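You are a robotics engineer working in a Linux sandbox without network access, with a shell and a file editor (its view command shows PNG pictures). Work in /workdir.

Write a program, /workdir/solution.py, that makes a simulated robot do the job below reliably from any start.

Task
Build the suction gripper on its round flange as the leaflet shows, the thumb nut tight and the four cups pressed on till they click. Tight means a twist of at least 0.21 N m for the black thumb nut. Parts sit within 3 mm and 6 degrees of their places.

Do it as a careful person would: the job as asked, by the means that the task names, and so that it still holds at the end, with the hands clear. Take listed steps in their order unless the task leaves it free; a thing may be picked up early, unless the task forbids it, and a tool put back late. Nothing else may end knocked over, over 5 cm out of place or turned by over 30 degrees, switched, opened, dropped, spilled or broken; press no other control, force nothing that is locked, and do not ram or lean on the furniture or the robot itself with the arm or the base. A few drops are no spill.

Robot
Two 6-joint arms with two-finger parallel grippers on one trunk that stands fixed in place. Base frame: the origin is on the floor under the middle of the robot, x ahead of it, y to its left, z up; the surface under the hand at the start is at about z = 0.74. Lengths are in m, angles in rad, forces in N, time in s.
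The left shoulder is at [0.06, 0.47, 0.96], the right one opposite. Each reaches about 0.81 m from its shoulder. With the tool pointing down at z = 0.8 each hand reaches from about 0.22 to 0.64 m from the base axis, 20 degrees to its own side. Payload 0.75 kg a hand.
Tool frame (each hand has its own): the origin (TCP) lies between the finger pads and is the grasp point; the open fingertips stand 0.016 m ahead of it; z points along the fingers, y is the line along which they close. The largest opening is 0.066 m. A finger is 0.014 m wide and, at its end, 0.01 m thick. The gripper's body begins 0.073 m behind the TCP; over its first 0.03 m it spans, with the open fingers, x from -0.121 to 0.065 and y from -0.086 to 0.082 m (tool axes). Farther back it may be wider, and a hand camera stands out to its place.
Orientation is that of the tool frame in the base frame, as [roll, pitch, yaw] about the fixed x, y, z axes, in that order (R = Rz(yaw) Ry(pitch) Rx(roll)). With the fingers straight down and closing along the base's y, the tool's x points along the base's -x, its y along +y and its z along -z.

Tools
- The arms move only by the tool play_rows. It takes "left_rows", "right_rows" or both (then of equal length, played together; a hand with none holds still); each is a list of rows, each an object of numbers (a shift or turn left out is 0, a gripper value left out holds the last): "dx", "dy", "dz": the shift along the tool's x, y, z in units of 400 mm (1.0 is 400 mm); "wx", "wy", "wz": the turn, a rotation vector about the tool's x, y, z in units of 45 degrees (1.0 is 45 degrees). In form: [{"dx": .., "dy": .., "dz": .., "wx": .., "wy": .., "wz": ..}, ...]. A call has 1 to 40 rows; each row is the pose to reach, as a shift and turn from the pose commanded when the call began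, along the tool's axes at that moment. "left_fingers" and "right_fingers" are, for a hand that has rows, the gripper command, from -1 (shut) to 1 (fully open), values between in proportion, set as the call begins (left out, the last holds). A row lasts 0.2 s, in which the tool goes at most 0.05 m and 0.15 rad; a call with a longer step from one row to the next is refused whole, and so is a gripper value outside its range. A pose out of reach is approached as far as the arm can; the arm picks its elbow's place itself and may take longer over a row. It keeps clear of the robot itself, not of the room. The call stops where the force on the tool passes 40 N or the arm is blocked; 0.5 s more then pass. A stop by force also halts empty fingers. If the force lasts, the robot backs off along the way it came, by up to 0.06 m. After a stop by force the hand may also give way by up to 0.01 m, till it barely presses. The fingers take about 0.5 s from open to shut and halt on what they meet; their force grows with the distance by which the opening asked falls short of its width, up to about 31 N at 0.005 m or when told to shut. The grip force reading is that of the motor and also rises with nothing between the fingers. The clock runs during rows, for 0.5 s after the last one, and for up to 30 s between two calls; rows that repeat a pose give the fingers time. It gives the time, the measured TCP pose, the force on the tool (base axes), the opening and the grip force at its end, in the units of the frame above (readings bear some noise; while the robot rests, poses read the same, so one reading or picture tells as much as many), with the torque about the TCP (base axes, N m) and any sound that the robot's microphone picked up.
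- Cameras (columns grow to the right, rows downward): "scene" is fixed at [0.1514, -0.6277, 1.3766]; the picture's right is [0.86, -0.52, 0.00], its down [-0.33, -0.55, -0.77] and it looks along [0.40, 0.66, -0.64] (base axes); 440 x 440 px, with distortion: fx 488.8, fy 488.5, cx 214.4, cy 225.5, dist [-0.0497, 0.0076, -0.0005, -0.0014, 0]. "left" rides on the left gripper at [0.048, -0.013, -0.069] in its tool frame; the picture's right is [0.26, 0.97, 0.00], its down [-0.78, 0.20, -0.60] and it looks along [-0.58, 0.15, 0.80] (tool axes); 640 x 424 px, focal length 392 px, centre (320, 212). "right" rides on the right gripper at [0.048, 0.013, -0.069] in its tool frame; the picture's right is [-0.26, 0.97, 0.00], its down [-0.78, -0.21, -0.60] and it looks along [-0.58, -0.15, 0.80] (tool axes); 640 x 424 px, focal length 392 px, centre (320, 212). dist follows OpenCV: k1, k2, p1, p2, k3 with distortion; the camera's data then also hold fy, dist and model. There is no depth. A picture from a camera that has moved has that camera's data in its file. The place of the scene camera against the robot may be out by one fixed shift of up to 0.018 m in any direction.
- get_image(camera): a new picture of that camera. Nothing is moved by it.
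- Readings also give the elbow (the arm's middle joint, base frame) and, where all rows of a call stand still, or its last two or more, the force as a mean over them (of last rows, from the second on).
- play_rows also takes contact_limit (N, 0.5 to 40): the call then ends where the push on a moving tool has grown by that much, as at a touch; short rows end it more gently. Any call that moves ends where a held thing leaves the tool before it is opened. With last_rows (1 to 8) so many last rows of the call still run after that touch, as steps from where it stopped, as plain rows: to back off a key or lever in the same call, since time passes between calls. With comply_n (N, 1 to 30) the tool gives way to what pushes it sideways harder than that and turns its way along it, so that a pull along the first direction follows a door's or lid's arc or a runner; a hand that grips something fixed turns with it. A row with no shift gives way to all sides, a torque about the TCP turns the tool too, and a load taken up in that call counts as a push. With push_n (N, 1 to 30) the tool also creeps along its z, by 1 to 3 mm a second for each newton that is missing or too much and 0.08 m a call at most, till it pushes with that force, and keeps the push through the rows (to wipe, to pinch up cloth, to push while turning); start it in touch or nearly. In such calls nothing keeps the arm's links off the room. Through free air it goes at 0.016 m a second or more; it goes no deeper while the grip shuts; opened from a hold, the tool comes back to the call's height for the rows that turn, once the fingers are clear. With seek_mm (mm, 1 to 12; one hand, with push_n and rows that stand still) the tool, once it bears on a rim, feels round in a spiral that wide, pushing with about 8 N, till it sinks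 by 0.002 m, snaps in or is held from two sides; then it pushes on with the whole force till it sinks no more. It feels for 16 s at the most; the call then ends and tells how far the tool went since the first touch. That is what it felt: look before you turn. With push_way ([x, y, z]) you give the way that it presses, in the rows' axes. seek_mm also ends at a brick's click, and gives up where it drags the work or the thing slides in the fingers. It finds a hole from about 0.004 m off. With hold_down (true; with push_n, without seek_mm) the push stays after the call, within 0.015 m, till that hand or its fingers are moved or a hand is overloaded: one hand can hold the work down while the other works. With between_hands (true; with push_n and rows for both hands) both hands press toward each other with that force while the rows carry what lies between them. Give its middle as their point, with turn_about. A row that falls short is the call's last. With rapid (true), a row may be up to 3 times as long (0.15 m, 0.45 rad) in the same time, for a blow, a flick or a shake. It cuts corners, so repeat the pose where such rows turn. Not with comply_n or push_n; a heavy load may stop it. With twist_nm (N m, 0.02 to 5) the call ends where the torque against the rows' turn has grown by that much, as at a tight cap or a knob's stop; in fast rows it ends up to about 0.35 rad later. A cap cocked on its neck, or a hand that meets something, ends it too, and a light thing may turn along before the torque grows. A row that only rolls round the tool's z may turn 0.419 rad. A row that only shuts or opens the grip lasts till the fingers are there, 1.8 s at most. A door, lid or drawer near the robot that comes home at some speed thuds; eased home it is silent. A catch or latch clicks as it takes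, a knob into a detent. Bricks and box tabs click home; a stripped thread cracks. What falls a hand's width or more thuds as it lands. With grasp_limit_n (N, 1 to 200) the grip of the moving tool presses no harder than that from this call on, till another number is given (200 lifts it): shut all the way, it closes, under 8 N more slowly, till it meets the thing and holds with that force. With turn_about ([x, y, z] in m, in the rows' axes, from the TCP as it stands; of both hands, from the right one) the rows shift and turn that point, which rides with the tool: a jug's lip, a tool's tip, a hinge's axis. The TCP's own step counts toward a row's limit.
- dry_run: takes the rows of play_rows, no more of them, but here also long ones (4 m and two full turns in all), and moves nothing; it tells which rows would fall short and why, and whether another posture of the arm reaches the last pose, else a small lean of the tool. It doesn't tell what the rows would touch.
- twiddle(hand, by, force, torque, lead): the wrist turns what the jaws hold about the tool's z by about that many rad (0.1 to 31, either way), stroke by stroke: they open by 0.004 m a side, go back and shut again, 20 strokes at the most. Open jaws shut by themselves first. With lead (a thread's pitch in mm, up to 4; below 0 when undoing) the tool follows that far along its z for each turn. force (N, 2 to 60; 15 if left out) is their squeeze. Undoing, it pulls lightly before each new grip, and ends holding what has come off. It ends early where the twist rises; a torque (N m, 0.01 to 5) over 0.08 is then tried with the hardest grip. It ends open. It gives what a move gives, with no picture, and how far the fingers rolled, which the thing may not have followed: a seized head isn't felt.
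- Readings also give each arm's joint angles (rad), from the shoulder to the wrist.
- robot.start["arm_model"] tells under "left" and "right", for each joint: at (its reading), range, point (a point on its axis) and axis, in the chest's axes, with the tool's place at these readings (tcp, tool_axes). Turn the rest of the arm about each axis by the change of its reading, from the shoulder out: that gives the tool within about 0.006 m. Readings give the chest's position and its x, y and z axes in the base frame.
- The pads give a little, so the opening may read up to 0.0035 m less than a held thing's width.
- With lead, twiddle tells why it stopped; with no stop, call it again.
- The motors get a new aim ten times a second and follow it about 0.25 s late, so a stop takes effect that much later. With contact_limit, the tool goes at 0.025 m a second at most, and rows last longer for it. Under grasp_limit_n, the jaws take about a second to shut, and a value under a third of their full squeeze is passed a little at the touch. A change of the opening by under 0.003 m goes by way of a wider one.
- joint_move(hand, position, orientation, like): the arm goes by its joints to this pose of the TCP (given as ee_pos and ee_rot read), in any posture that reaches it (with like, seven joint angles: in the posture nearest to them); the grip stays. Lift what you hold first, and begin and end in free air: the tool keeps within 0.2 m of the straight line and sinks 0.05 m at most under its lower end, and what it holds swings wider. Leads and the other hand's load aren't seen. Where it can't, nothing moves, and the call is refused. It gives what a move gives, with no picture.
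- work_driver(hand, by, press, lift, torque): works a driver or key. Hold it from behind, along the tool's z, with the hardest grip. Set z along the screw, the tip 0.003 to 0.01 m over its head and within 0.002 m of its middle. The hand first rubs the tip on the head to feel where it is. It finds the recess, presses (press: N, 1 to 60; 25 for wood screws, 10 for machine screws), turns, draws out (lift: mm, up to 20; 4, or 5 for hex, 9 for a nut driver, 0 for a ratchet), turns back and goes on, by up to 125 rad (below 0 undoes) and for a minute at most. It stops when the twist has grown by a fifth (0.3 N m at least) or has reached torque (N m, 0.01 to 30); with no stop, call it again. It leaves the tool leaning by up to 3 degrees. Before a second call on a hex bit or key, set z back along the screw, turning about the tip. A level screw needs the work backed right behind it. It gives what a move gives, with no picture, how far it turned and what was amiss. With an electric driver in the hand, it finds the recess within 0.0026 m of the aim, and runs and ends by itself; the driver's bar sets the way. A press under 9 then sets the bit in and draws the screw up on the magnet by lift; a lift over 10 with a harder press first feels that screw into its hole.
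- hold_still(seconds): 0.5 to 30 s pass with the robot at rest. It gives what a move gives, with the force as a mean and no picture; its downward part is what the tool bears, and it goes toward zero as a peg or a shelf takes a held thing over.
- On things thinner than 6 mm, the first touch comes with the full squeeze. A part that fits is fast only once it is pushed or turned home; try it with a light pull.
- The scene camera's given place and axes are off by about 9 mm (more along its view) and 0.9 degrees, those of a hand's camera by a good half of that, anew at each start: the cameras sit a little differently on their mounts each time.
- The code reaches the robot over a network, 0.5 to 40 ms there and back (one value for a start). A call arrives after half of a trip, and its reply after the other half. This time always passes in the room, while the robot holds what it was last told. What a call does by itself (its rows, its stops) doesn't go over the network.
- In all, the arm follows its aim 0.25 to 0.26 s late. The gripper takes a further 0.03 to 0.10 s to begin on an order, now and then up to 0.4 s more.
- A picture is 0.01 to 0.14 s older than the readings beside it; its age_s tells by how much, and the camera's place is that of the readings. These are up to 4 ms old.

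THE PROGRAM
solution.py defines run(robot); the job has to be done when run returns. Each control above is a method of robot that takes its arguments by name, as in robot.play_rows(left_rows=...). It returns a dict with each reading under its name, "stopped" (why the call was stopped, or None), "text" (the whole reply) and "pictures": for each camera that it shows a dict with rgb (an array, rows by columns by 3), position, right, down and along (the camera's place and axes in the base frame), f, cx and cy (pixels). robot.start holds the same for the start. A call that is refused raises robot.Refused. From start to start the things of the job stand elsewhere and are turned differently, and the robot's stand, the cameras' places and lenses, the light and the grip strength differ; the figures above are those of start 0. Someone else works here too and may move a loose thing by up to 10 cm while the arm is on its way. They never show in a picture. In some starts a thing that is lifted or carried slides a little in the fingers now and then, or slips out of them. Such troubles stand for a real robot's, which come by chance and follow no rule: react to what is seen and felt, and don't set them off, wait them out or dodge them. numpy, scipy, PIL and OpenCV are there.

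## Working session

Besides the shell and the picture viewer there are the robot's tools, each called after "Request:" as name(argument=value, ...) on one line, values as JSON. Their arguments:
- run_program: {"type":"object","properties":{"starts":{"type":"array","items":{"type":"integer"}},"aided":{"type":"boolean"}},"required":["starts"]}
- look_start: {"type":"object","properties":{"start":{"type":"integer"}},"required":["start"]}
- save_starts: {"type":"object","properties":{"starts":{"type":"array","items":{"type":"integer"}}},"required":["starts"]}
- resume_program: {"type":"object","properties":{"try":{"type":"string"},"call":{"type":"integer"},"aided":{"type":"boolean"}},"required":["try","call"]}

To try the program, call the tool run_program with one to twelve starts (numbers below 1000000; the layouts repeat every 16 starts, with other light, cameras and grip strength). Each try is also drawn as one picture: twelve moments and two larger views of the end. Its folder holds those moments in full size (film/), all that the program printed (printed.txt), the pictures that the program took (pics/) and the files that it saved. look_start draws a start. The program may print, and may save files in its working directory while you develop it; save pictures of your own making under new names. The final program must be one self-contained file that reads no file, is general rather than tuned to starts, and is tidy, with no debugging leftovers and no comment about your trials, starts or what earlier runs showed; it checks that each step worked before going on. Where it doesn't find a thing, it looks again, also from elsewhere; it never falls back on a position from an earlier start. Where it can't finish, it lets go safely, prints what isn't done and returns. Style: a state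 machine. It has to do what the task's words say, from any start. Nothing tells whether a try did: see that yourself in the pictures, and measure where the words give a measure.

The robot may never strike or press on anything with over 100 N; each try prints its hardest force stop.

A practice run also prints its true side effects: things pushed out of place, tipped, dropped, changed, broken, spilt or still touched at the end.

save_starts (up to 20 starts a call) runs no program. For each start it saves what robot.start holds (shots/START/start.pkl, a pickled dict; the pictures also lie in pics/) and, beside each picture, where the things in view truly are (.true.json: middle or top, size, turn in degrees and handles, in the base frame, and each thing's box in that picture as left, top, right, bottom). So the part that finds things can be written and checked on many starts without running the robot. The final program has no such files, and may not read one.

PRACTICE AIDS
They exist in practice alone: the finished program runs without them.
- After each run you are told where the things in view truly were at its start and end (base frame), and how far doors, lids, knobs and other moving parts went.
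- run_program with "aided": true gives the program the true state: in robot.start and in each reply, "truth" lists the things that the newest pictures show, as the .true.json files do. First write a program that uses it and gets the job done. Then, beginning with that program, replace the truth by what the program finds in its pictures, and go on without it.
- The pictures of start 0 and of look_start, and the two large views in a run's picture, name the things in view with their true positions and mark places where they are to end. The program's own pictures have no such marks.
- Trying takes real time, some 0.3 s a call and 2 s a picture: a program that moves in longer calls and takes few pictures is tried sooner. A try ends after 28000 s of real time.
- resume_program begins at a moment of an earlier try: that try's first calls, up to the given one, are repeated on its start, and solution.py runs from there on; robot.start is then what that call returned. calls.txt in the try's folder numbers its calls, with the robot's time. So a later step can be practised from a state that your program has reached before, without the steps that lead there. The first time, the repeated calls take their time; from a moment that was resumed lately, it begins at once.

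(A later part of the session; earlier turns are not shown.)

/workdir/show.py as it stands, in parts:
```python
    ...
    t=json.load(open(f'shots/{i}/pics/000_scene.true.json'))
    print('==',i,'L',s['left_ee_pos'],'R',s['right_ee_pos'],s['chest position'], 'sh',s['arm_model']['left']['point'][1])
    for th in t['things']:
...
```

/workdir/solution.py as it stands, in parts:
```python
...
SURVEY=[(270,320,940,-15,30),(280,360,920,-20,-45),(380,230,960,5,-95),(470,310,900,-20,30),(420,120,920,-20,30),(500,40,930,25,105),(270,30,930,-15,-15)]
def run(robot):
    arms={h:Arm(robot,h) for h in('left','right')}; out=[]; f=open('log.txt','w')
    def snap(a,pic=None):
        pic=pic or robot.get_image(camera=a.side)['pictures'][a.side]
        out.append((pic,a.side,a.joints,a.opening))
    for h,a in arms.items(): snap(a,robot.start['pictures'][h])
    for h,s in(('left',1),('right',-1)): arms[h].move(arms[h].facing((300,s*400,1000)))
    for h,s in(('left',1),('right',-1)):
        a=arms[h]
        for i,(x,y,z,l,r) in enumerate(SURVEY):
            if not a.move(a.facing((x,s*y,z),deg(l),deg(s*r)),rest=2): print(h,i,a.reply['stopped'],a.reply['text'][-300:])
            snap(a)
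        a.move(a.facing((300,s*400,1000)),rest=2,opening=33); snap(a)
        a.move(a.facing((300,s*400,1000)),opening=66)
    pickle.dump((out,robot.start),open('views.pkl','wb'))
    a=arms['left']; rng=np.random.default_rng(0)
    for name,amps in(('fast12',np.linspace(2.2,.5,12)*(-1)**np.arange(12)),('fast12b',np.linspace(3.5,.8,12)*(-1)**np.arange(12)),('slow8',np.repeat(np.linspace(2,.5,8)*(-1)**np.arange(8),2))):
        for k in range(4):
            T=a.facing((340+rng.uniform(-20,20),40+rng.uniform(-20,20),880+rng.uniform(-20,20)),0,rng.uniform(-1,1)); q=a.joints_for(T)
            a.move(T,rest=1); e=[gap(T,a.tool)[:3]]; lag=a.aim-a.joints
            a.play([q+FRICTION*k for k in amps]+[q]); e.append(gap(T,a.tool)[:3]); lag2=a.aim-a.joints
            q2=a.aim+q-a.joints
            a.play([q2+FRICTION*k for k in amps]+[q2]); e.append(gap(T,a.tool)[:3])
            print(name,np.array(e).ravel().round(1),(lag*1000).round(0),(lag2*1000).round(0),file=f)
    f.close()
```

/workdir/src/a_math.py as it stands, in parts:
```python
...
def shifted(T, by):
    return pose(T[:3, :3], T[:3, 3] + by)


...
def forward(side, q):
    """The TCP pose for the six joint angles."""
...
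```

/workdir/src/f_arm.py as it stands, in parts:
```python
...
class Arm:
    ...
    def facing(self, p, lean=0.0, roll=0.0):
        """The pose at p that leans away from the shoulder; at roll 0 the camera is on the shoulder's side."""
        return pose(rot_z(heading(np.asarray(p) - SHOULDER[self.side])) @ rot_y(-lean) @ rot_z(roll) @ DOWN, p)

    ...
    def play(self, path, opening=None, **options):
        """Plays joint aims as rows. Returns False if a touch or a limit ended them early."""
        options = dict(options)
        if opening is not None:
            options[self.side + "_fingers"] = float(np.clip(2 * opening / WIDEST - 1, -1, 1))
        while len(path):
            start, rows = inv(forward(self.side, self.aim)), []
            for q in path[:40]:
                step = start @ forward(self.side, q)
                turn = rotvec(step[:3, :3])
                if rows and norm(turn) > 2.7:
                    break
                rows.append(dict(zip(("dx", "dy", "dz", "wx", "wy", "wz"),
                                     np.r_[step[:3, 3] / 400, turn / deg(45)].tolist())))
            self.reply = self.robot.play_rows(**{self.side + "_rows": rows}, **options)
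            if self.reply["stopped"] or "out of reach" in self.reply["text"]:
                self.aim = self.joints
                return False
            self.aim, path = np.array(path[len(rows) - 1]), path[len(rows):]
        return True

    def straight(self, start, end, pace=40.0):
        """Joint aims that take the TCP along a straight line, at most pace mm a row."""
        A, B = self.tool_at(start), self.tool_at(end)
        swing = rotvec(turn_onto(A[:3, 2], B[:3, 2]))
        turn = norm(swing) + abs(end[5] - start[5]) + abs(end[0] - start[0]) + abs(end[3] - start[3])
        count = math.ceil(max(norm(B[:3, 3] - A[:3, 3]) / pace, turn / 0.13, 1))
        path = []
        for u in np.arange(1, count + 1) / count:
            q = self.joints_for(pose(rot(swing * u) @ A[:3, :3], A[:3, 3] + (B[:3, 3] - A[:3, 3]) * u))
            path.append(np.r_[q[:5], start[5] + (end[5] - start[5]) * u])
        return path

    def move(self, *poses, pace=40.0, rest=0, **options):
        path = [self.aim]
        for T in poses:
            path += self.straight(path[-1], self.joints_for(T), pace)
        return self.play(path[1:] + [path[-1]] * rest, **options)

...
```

```bash
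cd /workdir; cat dev/geo.py dev/f2.py dev/k3.py dev/ba2.py; ls runs; cat dev/sheet.py dev/crop.py
```

```text
import numpy as np, cv2, pickle
from xlib import *
from scipy.optimize import least_squares
F,CX,CY=392.3,319.5,211.5
def campose(p): return mk(np.array([p['right'],p['down'],p['along']]).T,p['position'])
def orth(T):
    u,_,v=np.linalg.svd(T[:3,:3]); return mk(u@v,T[:3,3])
def tw(v): return mk(Ro.from_rotvec(v[3:6]).as_matrix(),v[:3])
def untw(T): return np.r_[T[:3,3],Ro.from_matrix(T[:3,:3]).as_rotvec()]
inv=np.linalg.inv
def ap(T,P): return P@T[:3,:3].T+T[:3,3]
def proj(P,f=F,cx=CX,cy=CY): return np.stack([f*P[:,0]/P[:,2]+cx,f*P[:,1]/P[:,2]+cy],1)
def circle(x,y,z,r,n):
    a=np.arange(n)*2*np.pi/n; c,s=np.cos(a),np.sin(a)
    return np.stack([x+r*c,y+r*s,z+0*a],1),np.stack([-s,c,0*a],1)
def seg(a,b,n):
    a=np.array(a,float);b=np.array(b,float);u=(np.arange(n)+.5)[:,None]/n
    return a+(b-a)*u,np.tile((b-a)/(np.linalg.norm(b-a)+1e-12),(n,1))
def edges(prims,eye):
    out=[]
    for k,*p in prims:
        if k=='box':
            x,y,hx,hy,z0,z1=p
            c=[(x-hx,y-hy),(x+hx,y-hy),(x+hx,y+hy),(x-hx,y+hy)]
            for i in range(4):
                a,b=c[i],c[(i+1)%4]
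                out+=[seg((*a,z1),(*b,z1),20),seg((*a,z0),(*a,z1),4)]
        elif k=='ring': out.append(circle(*p,20))
        elif k=='cone':
            x,y,r0,r1,z0,z1,n=p
            out+=[circle(x,y,z0,r0,n),circle(x,y,z1,r1,n)]
            e=eye-[x,y,z0]; d=np.hypot(e[0],e[1]); ph=np.arctan2(e[1],e[0])
            da=np.arccos(np.clip((r0+(r1-r0)*e[2]/(z1-z0))/d,-1,1))
            for s in(-1,1):
                c,sn=np.cos(ph+s*da),np.sin(ph+s*da)
                out.append(seg((x+r0*c,y+r0*sn,z0),(x+r1*c,y+r1*sn,z1),6))
    return np.vstack([o[0] for o in out]),np.vstack([o[1] for o in out])
def inside(prims,P,eps=.08):
    m=np.zeros(P.shape[:-1],bool);X,Y,Z=P[...,0],P[...,1],P[...,2]
    for k,*p in prims:
        if k=='box':
            x,y,hx,hy,z0,z1=p; m|=(abs(X-x)<hx-eps)&(abs(Y-y)<hy-eps)&(Z>z0-.01)&(Z<z1-.02)
        elif k=='cone':
            x,y,r0,r1,z0,z1,n=p; m|=(np.hypot(X-x,Y-y)<r0+(r1-r0)*(Z-z0)/(z1-z0)-eps)&(Z>z0-.01)&(Z<z1-.02)
    return m
STEPS=np.r_[.3,.6,1,1.5,2,3,np.arange(4,90,2.)]
def visible(prims,P,eye):
    d=eye-P; d/=np.linalg.norm(d,axis=1)[:,None]
    return ~inside(prims,P[:,None]+d[:,None]*STEPS[None,:,None]).any(1)
def fingermask(rgb):
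    m=(cv2.GaussianBlur(rgb,(0,0),1.5).max(2)<62).astype(np.uint8)
    m=cv2.morphologyEx(m,cv2.MORPH_OPEN,np.ones((5,5),np.uint8))
    n,l=cv2.connectedComponents(m); keep=set(l[-1,:])|set(l[150:,0])|set(l[150:,-1]); keep.discard(0)
    return cv2.dilate(np.isin(l,list(keep)).astype(np.uint8),np.ones((9,9),np.uint8))>0
def search(img,mask,uv,n,R,sig):
    s=np.arange(-R-1,R+1.01,.5)
    g=(uv[:,None]+n[:,None]*s[None,:,None]).astype(np.float32)
    t=np.stack([-n[:,1],n[:,0]],1).astype(np.float32)[:,None]
    v=sum(cv2.remap(img,(g+t*k)[...,0],(g+t*k)[...,1],cv2.INTER_LINEAR,borderMode=cv2.BORDER_REPLICATE) for k in(-1,0,1))/3
    G=np.linalg.norm(v[:,2:]-v[:,:-2],axis=2); s=s[1:-1]
    pk=np.zeros_like(G); pk[:,1:-1]=np.where((G[:,1:-1]>=G[:,2:])&(G[:,1:-1]>=G[:,:-2]),G[:,1:-1],0)
    sc=np.minimum(pk,25+.1*pk)*np.exp(-.5*(s/sig)**2)
    i=np.clip(sc.argmax(1),1,len(s)-2); k=np.arange(len(i))
    a,b,c=G[k,i-1],G[k,i],G[k,i+1]
    off=s[i]+.5*np.clip(.5*(a-c)/(a-2*b+c-1e-9),-.5,.5)
    ui=np.round(uv).astype(int); ok=(ui[:,0]>2)&(ui[:,0]<637)&(ui[:,1]>2)&(ui[:,1]<421)
    ok&=~mask[np.clip(ui[:,1],0,423),np.clip(ui[:,0],0,639)]
    return uv+n*off[:,None],ok&(pk[k,i]>5),ok
def normals(Tco,P,T):
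    uv=proj(ap(Tco,P)); d=proj(ap(Tco,P+T*.1))-uv; d/=np.linalg.norm(d,axis=1)[:,None]+1e-12
    return uv,np.stack([-d[:,1],d[:,0]],1)
def draw(rgb,uv,col=(255,0,255),sc=1):
    for u,v in uv:
        if abs(u)<3000 and abs(v)<3000: cv2.circle(rgb,(int(((u+.5)*sc-.5)*16),int(((v+.5)*sc-.5)*16)),14,col,-1,cv2.LINE_AA,4)
def flange(g):
    R,h0,bx,by,h1,hp,hr,sr,h2,qx,qy,qr,qz=g
    return [('cone',0,0,R,R,0,h0,80),('box',0,0,bx,by,h0,h1),('cone',0,0,sr,sr,h1,h2,14),('ring',hp,0,h1,hr),('ring',-hp,0,h1,hr)]+[('ring',a*qx,b*qy,qz,qr) for a in(-1,1) for b in(-1,1)]
def frame(g):
    t,by,ex0,ex1,ey,hp,hr,cr,px,py,z1,r1,z2,r2,z3=g
    return [('box',0,0,ex0,by,0,t)]+[('box',s*(ex0+ex1)/2,0,(ex1-ex0)/2,ey,0,t) for s in(-1,1)]+[('ring',hp,0,t,hr),('ring',-hp,0,t,hr),('ring',0,0,t,cr)]+[c for a in(-1,1) for b in(-1,1) for c in(('cone',a*px,b*py,r1,r1,t,z2,12),('cone',a*px,b*py,r2,r2,z2,z3,12))]
def gasket(g):
    hx,hy,t,hp,hr,cr=g
    return [('box',0,0,hx,hy,0,t),('ring',hp,0,t,hr),('ring',-hp,0,t,hr),('ring',0,0,t,cr)]
def mm(T):
    T=T.copy();T[:3,3]*=1000;return T
def objpose(th): return mk(rz(np.radians(th['yaw'])),[th['centre'][0]*1000,th['centre'][1]*1000,th['foot_top_z'][0]*1000])
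def loadpics(path):
    L=pickle.load(open(path,'rb')); out=[]
    for tag,r,x in L:
        if tag.startswith('pic') and 'scene' not in tag:
            h=tag[4:];p=r['pictures'][h]; out.append(dict(h=h,rgb=p['rgb'],C=mm(orth(campose(p))),q=canon(h,x[h+'_joint angles']),read=x,truth=r.get('truth')))
    return L,out
from core import *
from scipy.optimize import least_squares
K=pickle.load(open('k3.pkl','rb'))
VV=[]
for st in(0,2,4):
    L,V=old_views(f'005_start{st}')
    for v in V:
        x=K[f'004_start{st}',v.side]; v.C0=nudged(camnom(v.side),x[6:12]*[1,1,1,.01,.01,.01]); v.camera=v.C0.copy(); v.k=(st//2)*2+(v.side=='left')
        if v.opening>10: VV.append(v)
def lines(g):
    B=np.array([g[0],g[1],16]); A=np.array([7,g[3],g[2]]); B2=np.array([g[4],g[5],-30]); R=np.array([g[6],g[7],16]); R2=np.array([g[8],g[9],-14])
    def ln(a,b,n,u0,u1): u=np.linspace(u0,u1,n)[:,None]; return np.c_[a+(b-a)*u,np.tile(unit(b-a),(n,1))]
    return np.vstack([ln(B,B2,30,.04,1),ln(A*[0,1,1],A,12,0,1),ln(R,R2,24,.1,1)])
def fingers(g,w):
    e=lines(g); e[:,1]+=w/2; return np.vstack([e,e*[1,-1,1,1,-1,1]])
g=np.array([-1.6,0,16,0,-18,4.5,8.3,2,14.4,15.3]); dm=np.zeros((6,6))
for R in(10,8,5,3,2,2):
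    S=[]
    for v in VV:
        e=fingers(g,v.opening); uv,n=v.trace(e,np.eye(4)); m=v.match(e,np.eye(4),R)
        idx=np.array([np.argmin(norm(e[:,:3]-p,axis=1)) for p in m.points]); S.append((idx,m))
    def res(x):
        out=[]
        for v,(idx,m) in zip(VV,S):
            d=x[10:].reshape(6,6)[v.k]; v.camera=pose(rot_z(d[5]/100))@nudged(v.C0,d*[1,1,1,.01,.01,0]); out.append(((v.project(fingers(x[:10],v.opening)[idx,:3])-m.found)*m.normals).sum(1))
        return np.concatenate(out+[(x[10:].reshape(6,6)*[1,1,1,3,3,.05]).ravel()*(2 if R<6 else 20)])
    r=least_squares(res,np.r_[g,dm.ravel()],loss='soft_l1',f_scale=R/5,max_nfev=15); g=r.x[:10]; dm=r.x[10:].reshape(6,6); res(r.x)
    print(R,g,np.median(abs(r.fun)))
print(dm)
ims=[]
for v in VV[::2]:
    im=v.rgb.copy(); dots(im,v.project(fingers(g,v.opening)[:,:3])); ims.append(im)
tile(ims,3,.7)
from core import *
from scipy.optimize import least_squares
D=pickle.load(open('k2.pkl','rb'))
def levers(q):
    R0=rot_z(q[0]); R1=R0@rot_y(q[1]); p2=R1@UPPER_ARM; R2=R1@rot_y(q[2]); p4=p2+R2[:,2]*300
    R3=R2@rot_z(q[3]); R4=R3@rot_y(q[4]); R5=R4@rot_z(q[5]); g=np.array([0,0,-1.])
    c=p4+R5@[-10,0,90]
    ms=[(p2*.6,.8,1),(p2+R2[:,2]*170,.9,2),(c,1.1,5)]
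    J=[(0*p2,R0[:,2]),(0*p2,R1[:,1]),(p2,R2[:,1]),(p4,R2[:,2]),(p4,R4[:,1]),(p4,R4[:,2])]
    return np.array([sum(m*9.8*np.cross(p-o,g)@a/1000 for p,m,k in ms if k>=j) for j,(o,a) in enumerate(J)])
def fk2(h,q,L,B):
    R=rot(B[3:]/1000)@rot_z(q[0])@rot_y(q[1]); p=SHOULDER[h]+B[:3]+R@(UPPER_ARM+[L[0],L[1],L[2]]); R=R@rot_y(q[2]); p=p+R@[L[3],0,300+L[4]]
    R=R@rot_z(q[3])@rot_y(q[4])@rot_z(q[5]); return pose(R,p+R[:,2]*WRIST_TO_TCP)
OUT={}
for opts in(['base'],):
  print('==',opts)
  for (run,h),d in D.items():
    V=d['V']; Q=np.array([v['q'] for v in V]); S=np.sign(np.diff(Q,axis=0,prepend=Q[:1])); tau=[levers(q) for q in Q]
    Ls=[np.linalg.inv(np.linalg.cholesky(np.linalg.inv(v['H'])+np.diag([.1,.1,.1,1e-6,1e-6,1e-6]))) for v in V]
    on=np.r_[np.ones(12),np.ones(6)*('sag' in opts),np.ones(6)*('play' in opts),np.ones(5)*('len' in opts),np.ones(6)*('base' in opts),np.ones(6)*('harm' in opts)]>0
    def errs(y):
        x=np.zeros(len(on));x[on]=y
        return [gap(v['C'],fk2(h,q+x[:6]/100+x[12:18]*t/1000+x[18:24]*s/1000+x[35:41]*(q-Q.mean(0))/1000,x[24:29],x[29:35])@nudged(camnom(h),x[6:12]*[1,1,1,.01,.01,.01])) for v,q,s,t in zip(V,Q,S,tau)]
    r=least_squares(lambda y:np.concatenate([l@e for l,e in zip(Ls,errs(y))]+[y/10]),np.r_[d['x'],np.zeros(on.sum()-12)],max_nfev=6)
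    e=np.array(errs(r.x)); print(run[-1],h[0],'cost %.0f'%r.cost,e.std(0)[:3].round(2),np.degrees(e.std(0)[3:]).round(2),r.x[12:].round(1) if len(opts)<3 else '')
    if opts==['base']: OUT[run,h]=r.x
pickle.dump(OUT,open('k3.pkl','wb'))
for k,x in OUT.items(): print(k,np.degrees(x[:6]/100).round(2),x[6:9].round(1),np.degrees(x[9:12]/100).round(2),x[12:].round(1))
from ba import *
import sys
def board(g):
    t,h,x0,x1,y0,y1,a,b,hy,hr,u0,u1,v0,v1=g
    return [('box',0,0,100,60,0,t),('box',(x0+x1)/2,(y0+y1)/2,(x1-x0)/2,(y1-y0)/2,t,h),('ring',a,hy,h,hr),('ring',b,hy,h,hr),('box',(u0+u1)/2,(v0+v1)/2,(u1-u0)/2,(v1-v0)/2,t,h)]+[('cone',x,30,3.5,3.5,t,h,6) for x in(-75,-25,25,75)]
def cup(g):
    rn,zn,rb,zb,rw,zw,rl,zl=g
    return [('cone',0,0,rn,rn,0,zn,16),('cone',0,0,rn+.01,rb,zn,zb,24),('cone',0,0,rb,rw,zb,zw,2),('cone',0,0,rw,rl,zw,zl,32)]
def disc(g): return [('cone',0,0,g[0],g[0],0,g[1],28),('ring',0,0,g[1],g[2])]
def pin(g): return [('cone',0,0,g[0],g[0],0,g[1],10)]
def block(g): return [('box',0,0,g[0],g[1],0,g[2])]
G=dict(flange=[52,9,38.5,20,41,27,4.3,3.8,74,20.2,36.3,4.9,10],frame=[10.5,16,45,65,46,27,4.8,4.8,55,35,14,6,24.5,3.5,36],gasket=[38,17,4,27,5,5],board=[8,18,-90,0,-45,-21,-69,-24,-33,4.6,45,57,-52,-15],cup=[8,11,14.5,15,9,19,16.5,27],washer=[12,4,4.6],nut=[15.7,15,4.2],pin=[4,30],block=[22,20,14])
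FN=dict(flange=flange,frame=frame,gasket=gasket,board=board,cup=cup,washer=disc,nut=disc,pin=pin,block=block)
def kind(n):
    for k,w in(('flange','flange'),('frame','frame'),('gasket','gasket'),('board','board'),('cup','suction cup'),('washer','washer'),('nut','thumb nut'),('pin','dowel'),('block','rest block')):
        if w in n: return k
def jcam(Pc,n):
    z=Pc[:,2:]; g=F/z*np.c_[n,-(n*Pc[:,:2]).sum(1)/z[:,0]]
    return np.c_[-g,np.cross(g,Pc)/100],g
if __name__=='__main__':
    run=sys.argv[1]; free=len(sys.argv)>2
    try: G=pickle.load(open('G.pkl','rb'))
    except Exception: pass
    G={k:np.array(v,float) for k,v in G.items()}
    L,V=loadpics(f'../runs/{run}/log.pkl')
    obs=[[kind(t['name']),objpose(t)] for t in L[0][1]['truth'] if kind(t['name'])]
    O0=[o[1].copy() for o in obs]
    mod=lambda:[(FN[k](G[k]),T) for k,T in obs]
    M=mod()
    for v in V:
        prep(v); v['T'],e,n=refine(v,M,coarse(v,M,v['C']),(8,5,3)); del v['dirs']
    gi={};n0=0
    for k in G: gi[k]=n0; n0+=len(G[k])
    oi=n0; n0+=3*len(obs); ii=n0; n0+=8; n=n0+6*len(V); intr={'left':np.zeros(4),'right':np.zeros(4)}
    for R in(4,3,3,2.5,2,2):
        H=np.eye(n)*.01; b=np.zeros(n); allr=[]
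        H[:oi,:oi]+=np.eye(oi)*(1 if free else 1e9)
        for j,o in enumerate(obs):
            d=untw(inv(O0[j])@o[1])[[0,1,5]]*[1,1,100]; s=slice(oi+3*j,oi+3*j+3); H[s,s]+=np.eye(3)*50; b[s]+=50*d
        H[ii:n0,ii:n0]+=np.eye(8)*1e9
        Hi={h:[np.zeros((4,4)),np.zeros(4)] for h in intr}
        for k,v in enumerate(V):
            S=match(v,M,v['T'],R); rr=[]; v['H']=np.zeros((6,6)); JJ=[];WW=[]
            for j,(idx,P,e,nn) in enumerate(S):
                if len(idx)<6: continue
                kd,T=obs[j]; Tco=inv(v['T'])@T; eye=inv(Tco)[:3,3]; Po=ap(inv(T),P); Pc=ap(Tco,Po)
                r0=((proj(Pc)-e)*nn).sum(1); Jc,g=jcam(Pc,nn); go=g@Tco[:3,:3]
                cols=list(range(n0+6*k,n0+6*k+6))+list(range(oi+3*j,oi+3*j+3)); J=[Jc,go[:,:2],np.cross(Po,go)[:,2:]/100]
                if free:
                    cols+=list(range(gi[kd],gi[kd]+len(G[kd])))
                    J+=[(((edges(FN[kd](G[kd]+d*.01),eye)[0][idx]-Po)/.01)*go).sum(1)[:,None] for d in np.eye(len(G[kd]))]
                J=np.hstack(J); w=1/(1+(r0/(R/4))**2); H[np.ix_(cols,cols)]+=J.T@(J*w[:,None]); b[cols]+=J.T@(w*r0); rr.append(r0); v['H']+=Jc.T@(Jc*w[:,None])
                xy=Pc[:,:2]/Pc[:,2:]; rad=(xy*nn).sum(1); JJ.append(np.c_[Jc,rad,nn,F*rad*(xy**2).sum(1),r0]); WW.append(w)
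            if rr:
                JJ=np.vstack(JJ);A=JJ.T@(JJ*np.concatenate(WW)[:,None]); A=A[6:,6:]-A[6:,:6]@np.linalg.solve(A[:6,:6]+np.eye(6)*1e-3,A[:6,6:]); Hi[v['h']][0]+=A[:4,:4];Hi[v['h']][1]+=A[:4,4]
            v['r']=np.concatenate(rr) if rr else np.ones(1); allr.append(v['r'])
        x=-np.linalg.solve(H,b)
        for k in G: G[k]=G[k]+x[gi[k]:gi[k]+len(G[k])]
        for j,o in enumerate(obs): d=x[oi+3*j:oi+3*j+3]; o[1]=o[1]@tw(np.array([d[0],d[1],0,0,0,d[2]/100]))
        for k,v in enumerate(V): v['T']=v['T']@tw(x[n0+6*k:n0+6*k+6]*[1,1,1,.01,.01,.01])
        M=mod()
    print(R,np.median(abs(np.concatenate(allr))))
    print('intr df,dcx,dcy,k1',{h:-np.linalg.solve(*Hi[h]) for h in Hi})
    if free:
        for k,g in G.items(): print(k,g.round(2).tolist())
        pickle.dump(G,open('G.pkl','wb'))
    print([round(float(np.median(abs(v['r']))),2) for v in V])
    pickle.dump(([{k:v[k] for k in('h','C','T','H','q','read','r')} for v in V],obs),open(f'ba_{run}.pkl','wb'))
    if free: overlay(V,M,(0,5,20,35,40,45),sc=.85)
002_start0
003_start2
004_start0
004_start2
004_start4
005_start0
005_start2
005_start4
006_start1
006_start10
006_start11
006_start14
006_start3
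006_start5
006_start6
006_start7
import sys,glob
from PIL import Image, ImageDraw
def sheet(files,out,cols=3,scale=1.0):
    ims=[Image.open(f).convert('RGB') for f in files]
    w=int(max(i.width for i in ims)*scale);h=int(max(i.height for i in ims)*scale)
    W=Image.new('RGB',(w*cols,h*((len(ims)+cols-1)//cols)))
    for i,(im,f) in enumerate(zip(ims,files)):
        if scale!=1: im=im.resize((int(im.width*scale),int(im.height*scale)),Image.LANCZOS)
        ImageDraw.Draw(im).text((3,3),f.split('/')[-1][:-4],fill=(255,255,0))
        W.paste(im,(w*(i%cols),h*(i//cols)))
    W.save(out)
if __name__=='__main__':
    d=sys.argv[1]; fs=sorted(glob.glob(d+'/pics/*.png'),key=lambda f:(int(f.split('/')[-1].split('_')[0]),f))
    sel=eval('fs['+sys.argv[2]+']') if ':' in sys.argv[2] else [f for n in sys.argv[2].split(',') for f in fs if int(f.split('/')[-1].split('_')[0])==int(n)]
    sheet(sel,'/workdir/pics/a.png',int(sys.argv[3]) if len(sys.argv)>3 else 3,float(sys.argv[4]) if len(sys.argv)>4 else 1)
import sys
from PIL import Image, ImageDraw
def crops(items,out='/workdir/pics/a.png',cols=3,size=500):
    W=Image.new('RGB',(size*min(cols,len(items)),size*((len(items)+cols-1)//cols)))
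    for i,(f,x,y,r) in enumerate(items):
        im=(Image.open(f) if isinstance(f,str) else Image.fromarray(f)).convert('RGB').crop((x-r,y-r,x+r,y+r)).resize((size,size),Image.BICUBIC)
        d=ImageDraw.Draw(im); st=20 if r<=70 else 50
        for u in range((x-r)//st*st+st,x+r,st): d.text(((u+.5-x+r)*size/2/r,0),'|%d'%u,fill=(255,255,0))
        for v in range((y-r)//st*st+st,y+r,st): d.text((0,(v+.5-y+r)*size/2/r-5),'-%d'%v,fill=(255,255,0))
        W.paste(im,(size*(i%cols),size*(i//cols)))
    W.save(out)
```

View /workdir/start0/pics/000_scene.png

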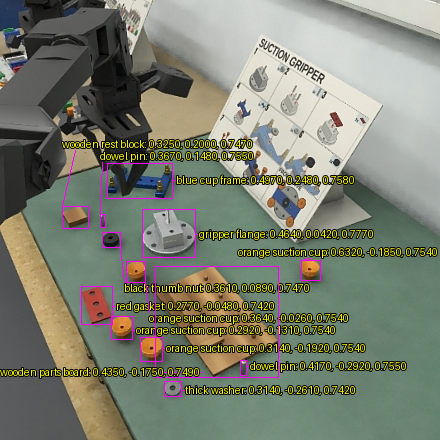

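```bash
cd /workdir; python3 - <<'E'
s=open('src/f_arm.py').read()
s=s.replace('''        while len(path):
            start, rows''','''        path = self.fill(path)
        while len(path):
            start, rows''')
s=s.replace('''    def straight(self, start''','''    def fill(self, path):
        """The path with further aims put in wherever a step is too long for one row."""
        filled = [self.aim]
        for q in path:
            last = filled[-1]
            step = gap(forward(self.side, last), forward(self.side, q))
            count = math.ceil(max(norm(step[:3]) / 46, norm(step[3:]) / 0.14, 1))
            filled += [last + (q - last) * (k + 1) / count for k in range(count)]
        return filled[1:]

    def straight(self, start''')
open('src/f_arm.py','w').write(s)
E
sed -i 's/^def run(robot):/def run(robot):\n    try: run2(robot)\n    except Exception as e:\n        import traceback; open("err.txt","w").write(traceback.format_exc()); print("ERR",repr(e)[:200])\ndef run2(robot):/' solution.py; head -12 solution.py
```

```text
import sys; sys.path.insert(0,'/workdir/dev')
from core import *
SURVEY=[(270,320,940,-15,30),(280,360,920,-20,-45),(380,230,960,5,-95),(470,310,900,-20,30),(420,120,920,-20,30),(500,40,930,25,105),(270,30,930,-15,-15)]
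def run(robot):
    try: run2(robot)
    except Exception as e:
        import traceback; open("err.txt","w").write(traceback.format_exc()); print("ERR",repr(e)[:200])
def run2(robot):
    arms={h:Arm(robot,h) for h in('left','right')}; out=[]; f=open('log.txt','w')
    def snap(a,pic=None):
        pic=pic or robot.get_image(camera=a.side)['pictures'][a.side]
        out.append((pic,a.side,a.joints,a.opening))
```

Request:
run_program(starts=[1])

```text
start 1: the program ran to its end; ended at 176 s after 72 calls; force stops 0; side effects: none; picture: runs/007_start1/film.png
truly, at the start (base frame, m): gripper flange middle [0.35, 0.138, 0.777], turned -151.0 degrees; dowel pin middle [0.28, -0.025, 0.755], turned 33.0 degrees; dowel pin middle [0.425, -0.236, 0.755], turned -7.0 degrees; red gasket middle [0.534, 0.171, 0.751], turned 33.0 degrees; blue cup frame middle [0.465, 0.301, 0.758], turned -169.0 degrees; thick washer middle [0.372, -0.191, 0.742], turned 148.0 degrees; black thumb nut middle [0.507, 0.142, 0.747], turned -157.0 degrees; orange suction cup middle [0.314, -0.148, 0.754], turned 121.0 degrees; orange suction cup middle [0.54, 0.031, 0.754], turned 135.0 degrees; orange suction cup middle [0.454, 0.099, 0.754], turned 86.0 degrees; orange suction cup middle [0.563, -0.147, 0.754], turned 167.0 degrees; wooden parts board middle [0.435, -0.075, 0.749], turned -90.0 degrees; wooden rest block middle [0.325, 0.3, 0.747], turned -90.0 degrees; new element middle [0.395, -0.49, 0.767], turned -90.0 degrees
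truly, at the end (base frame, m): gripper flange middle [0.35, 0.138, 0.777], turned -151.0 degrees; dowel pin middle [0.28, -0.025, 0.755], turned 33.0 degrees; dowel pin middle [0.425, -0.236, 0.755], turned -7.0 degrees; red gasket middle [0.534, 0.171, 0.751], turned 33.0 degrees; blue cup frame middle [0.465, 0.301, 0.758], turned -169.0 degrees; thick washer middle [0.372, -0.191, 0.742], turned 148.0 degrees; black thumb nut middle [0.507, 0.142, 0.747], turned -157.0 degrees; orange suction cup middle [0.314, -0.148, 0.754], turned 121.0 degrees; orange suction cup middle [0.54, 0.031, 0.754], turned 135.0 degrees; orange suction cup middle [0.454, 0.099, 0.754], turned 86.0 degrees; orange suction cup middle [0.563, -0.147, 0.754], turned 167.0 degrees; wooden parts board middle [0.435, -0.075, 0.749], turned -90.0 degrees; new element middle [0.395, -0.49, 0.767], turned -90.0 degrees; wooden rest block middle [0.325, 0.3, 0.747], turned -90.0 degrees; clogged element middle [0.435, -0.64, 0.799], turned -90.0 degrees; gripper leaflet middle [0.741, 0.15, 0.873], turned -93.0 degrees
```

```bash
cd /workdir; cat runs/007_start1/log.txt; ls runs/007_start1; python3 dev/sheet.py runs/007_start1 0:19 4 0.6
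```

```text
fast12 [ 1.8  0.4  4.1  0.   0.2 -2.4 -0.2  0.8 -2. ] [-3.  8.  0. -1. -1.  3.] [ 0. -5. -0. -2.  2. -1.]
fast12 [ -1.1   0.7 -16.2  -0.4   1.9 -13.9  -0.    0.2  -0.4] [  2. -40.  14.  -2. -10.  -8.] [ -0. -30.   4.  -3.  -3.   1.]
fast12 [  1.7   1.  -13.6  -0.3   1.5 -11.5   0.1  -0.3  -0.9] [ -5. -32.   8.   3.   1.   4.] [ -1. -27.   7.  -1.  -8.   0.]
fast12 [ 1.7  0.9  3.3  0.   0.1 -1.8 -0.3  0.2 -5.3] [-3.  7. -1. -1.  0. -6.] [ 0. -8.  8. -1. -8.  0.]
fast12b [ -1.7   1.1 -16.6  -0.8   1.7 -12.   -0.5  -0.1  -0.4] [  3. -37.   9.  -4.  -5.  -5.] [ -1. -26.   5.   2.  -5.  -0.]
fast12b [  1.2   2.  -11.7  -0.2   1.4 -11.4  -0.    0.6  -1.9] [ -3. -27.   7.  -4.  -6.   0.] [  0. -26.   7.  -3.  -6.   4.]
fast12b [-1.3 -0.7 -0.3 -0.7  1.4 -6.5  0.3 -0.8 -1.2] [ 3. -1.  1. -1. -1. -6.] [ -0. -10.  -5.  -0.   2.   2.]
fast12b [ -0.8  -0.4  -9.   -0.1   1.5 -11.4  -0.8  -1.1  -0.3] [  2. -25.  13.  -1.  -9.   6.] [ -1. -23.   2.  -1.   0.   1.]
slow8 [  0.6   2.  -15.   -0.2   1.4  -9.9   0.2  -0.2   1. ] [ -2. -39.  15.  -2. -13.   9.] [ -1. -23.   5.   0.  -5.   1.]
slow8 [-1.5  0.7 -6.9  0.4 -0.4 -2.4 -0.9  1.  -6.6] [  2. -11.  -6.  -2.   4.  -1.] [  1. -10.  10.  -3.  -8.   5.]
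slow8 [ 1.   0.3  3.   0.4 -0.9 -2.  -1.   1.1 -7.6] [-2.  5.  1. -0. -2.  4.] [  1. -12.  16.  -2. -12.  -0.]
slow8 [ -2.1   0.8 -15.6  -0.2   0.7  -7.    0.    0.8  -0.8] [  4. -38.  12.  -5.  -9.  -0.] [ -0. -19.  10.  -1.  -9.   1.]
calls.txt
film
film.png
log.txt
pics
printed.txt
solution.py
views.pkl
```

View /workdir/pics/a.png

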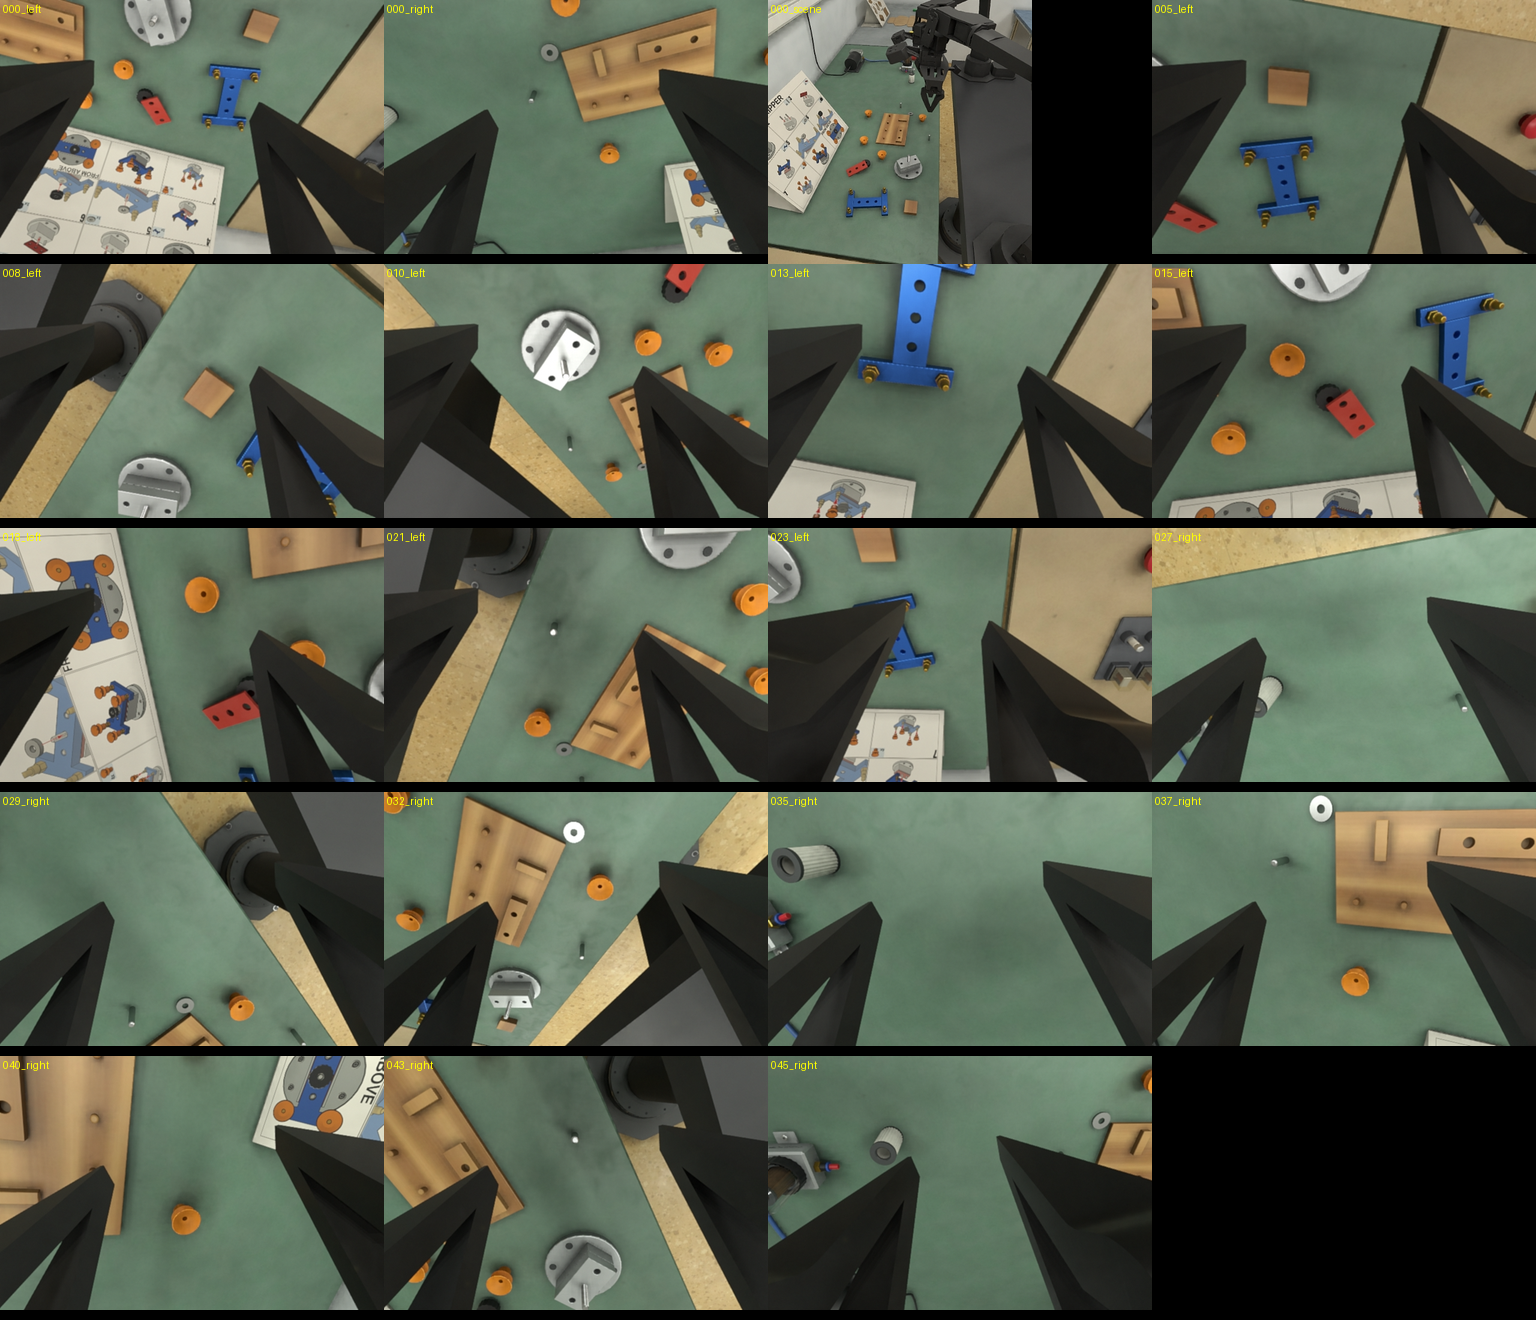

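```bash
cd /workdir; cat > solution.py <<'E'
import sys; sys.path.insert(0,'/workdir/dev')
from core import *
SURVEY=[(270,320,940,-15,30),(280,360,920,-20,-45),(380,230,960,5,-95),(470,310,900,-20,30),(420,120,920,-20,30),(500,40,930,25,105),(270,30,930,-15,-15)]
def run(robot):
    try: run2(robot)
    except Exception as e:
        import traceback; open("err.txt","w").write(traceback.format_exc()); print("ERR",repr(e)[:200])
def run2(robot):
    arms={h:Arm(robot,h) for h in('left','right')}; out=[]; L=[]
    def snap(a,pic=None):
        pic=pic or robot.get_image(camera=a.side)['pictures'][a.side]
        out.append((pic,a.side,a.joints,a.opening))
    def log(tag,a): L.append((tag,a.side,a.aim.copy(),a.joints,a.force,a.torque,a.reply['t']))
    for h,a in arms.items(): snap(a,robot.start['pictures'][h]); log('start',a)
    for h,s in(('left',1),('right',-1)): arms[h].move(arms[h].facing((300,s*400,1000)))
    for h,s in(('left',1),('right',-1)):
        a=arms[h]
        for i,(x,y,z,l,r) in enumerate(SURVEY):
            if not a.move(a.facing((x,s*y,z),deg(l),deg(s*r)),rest=2): print(h,i,a.reply['stopped'],a.reply['text'][-300:])
            snap(a); log('survey',a)
        a.move(a.facing((300,s*400,1000)),rest=2,opening=33); snap(a)
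        a.move(a.facing((300,s*400,1000)),opening=66)
    pickle.dump((out,robot.start),open('views.pkl','wb'))
    rng=np.random.default_rng(int(abs(robot.start['left_ee_pos'][1])*1e5))
    h=('left','right')[rng.integers(2)]; a=arms[h]; s=1 if h=='left' else -1
    for y in(rng.uniform(200,380),rng.uniform(-40,120)):
        p=np.array([rng.uniform(290,360),s*y,940]); r=rng.uniform(-1,1); T=a.facing(p,0,r); a.move(T,rest=1); log('high',a)
        a.move(shifted(T,-30*UP),rest=1); log('down30',a)
        for k in range(1,6): a.move(shifted(T,-(30+3*k)*UP),rest=1); log('down3',a)
        a.reply=robot.hold_still(seconds=3); log('hold',a)
        for k in range(1,8): a.move(shifted(T,-(45-5*k)*UP),rest=1); log('up5',a)
        for sg,n in((1,5),(-1,7)):
            for k in range(n): a.play([a.aim+sg*np.array([3,0,5,6,6,6])/1000]*2); log('j%d'%sg,a)
        a.reply=robot.hold_still(seconds=3); log('hold',a)
    pickle.dump(L,open('fric.pkl','wb'))
E
```

```text
(no output)
```

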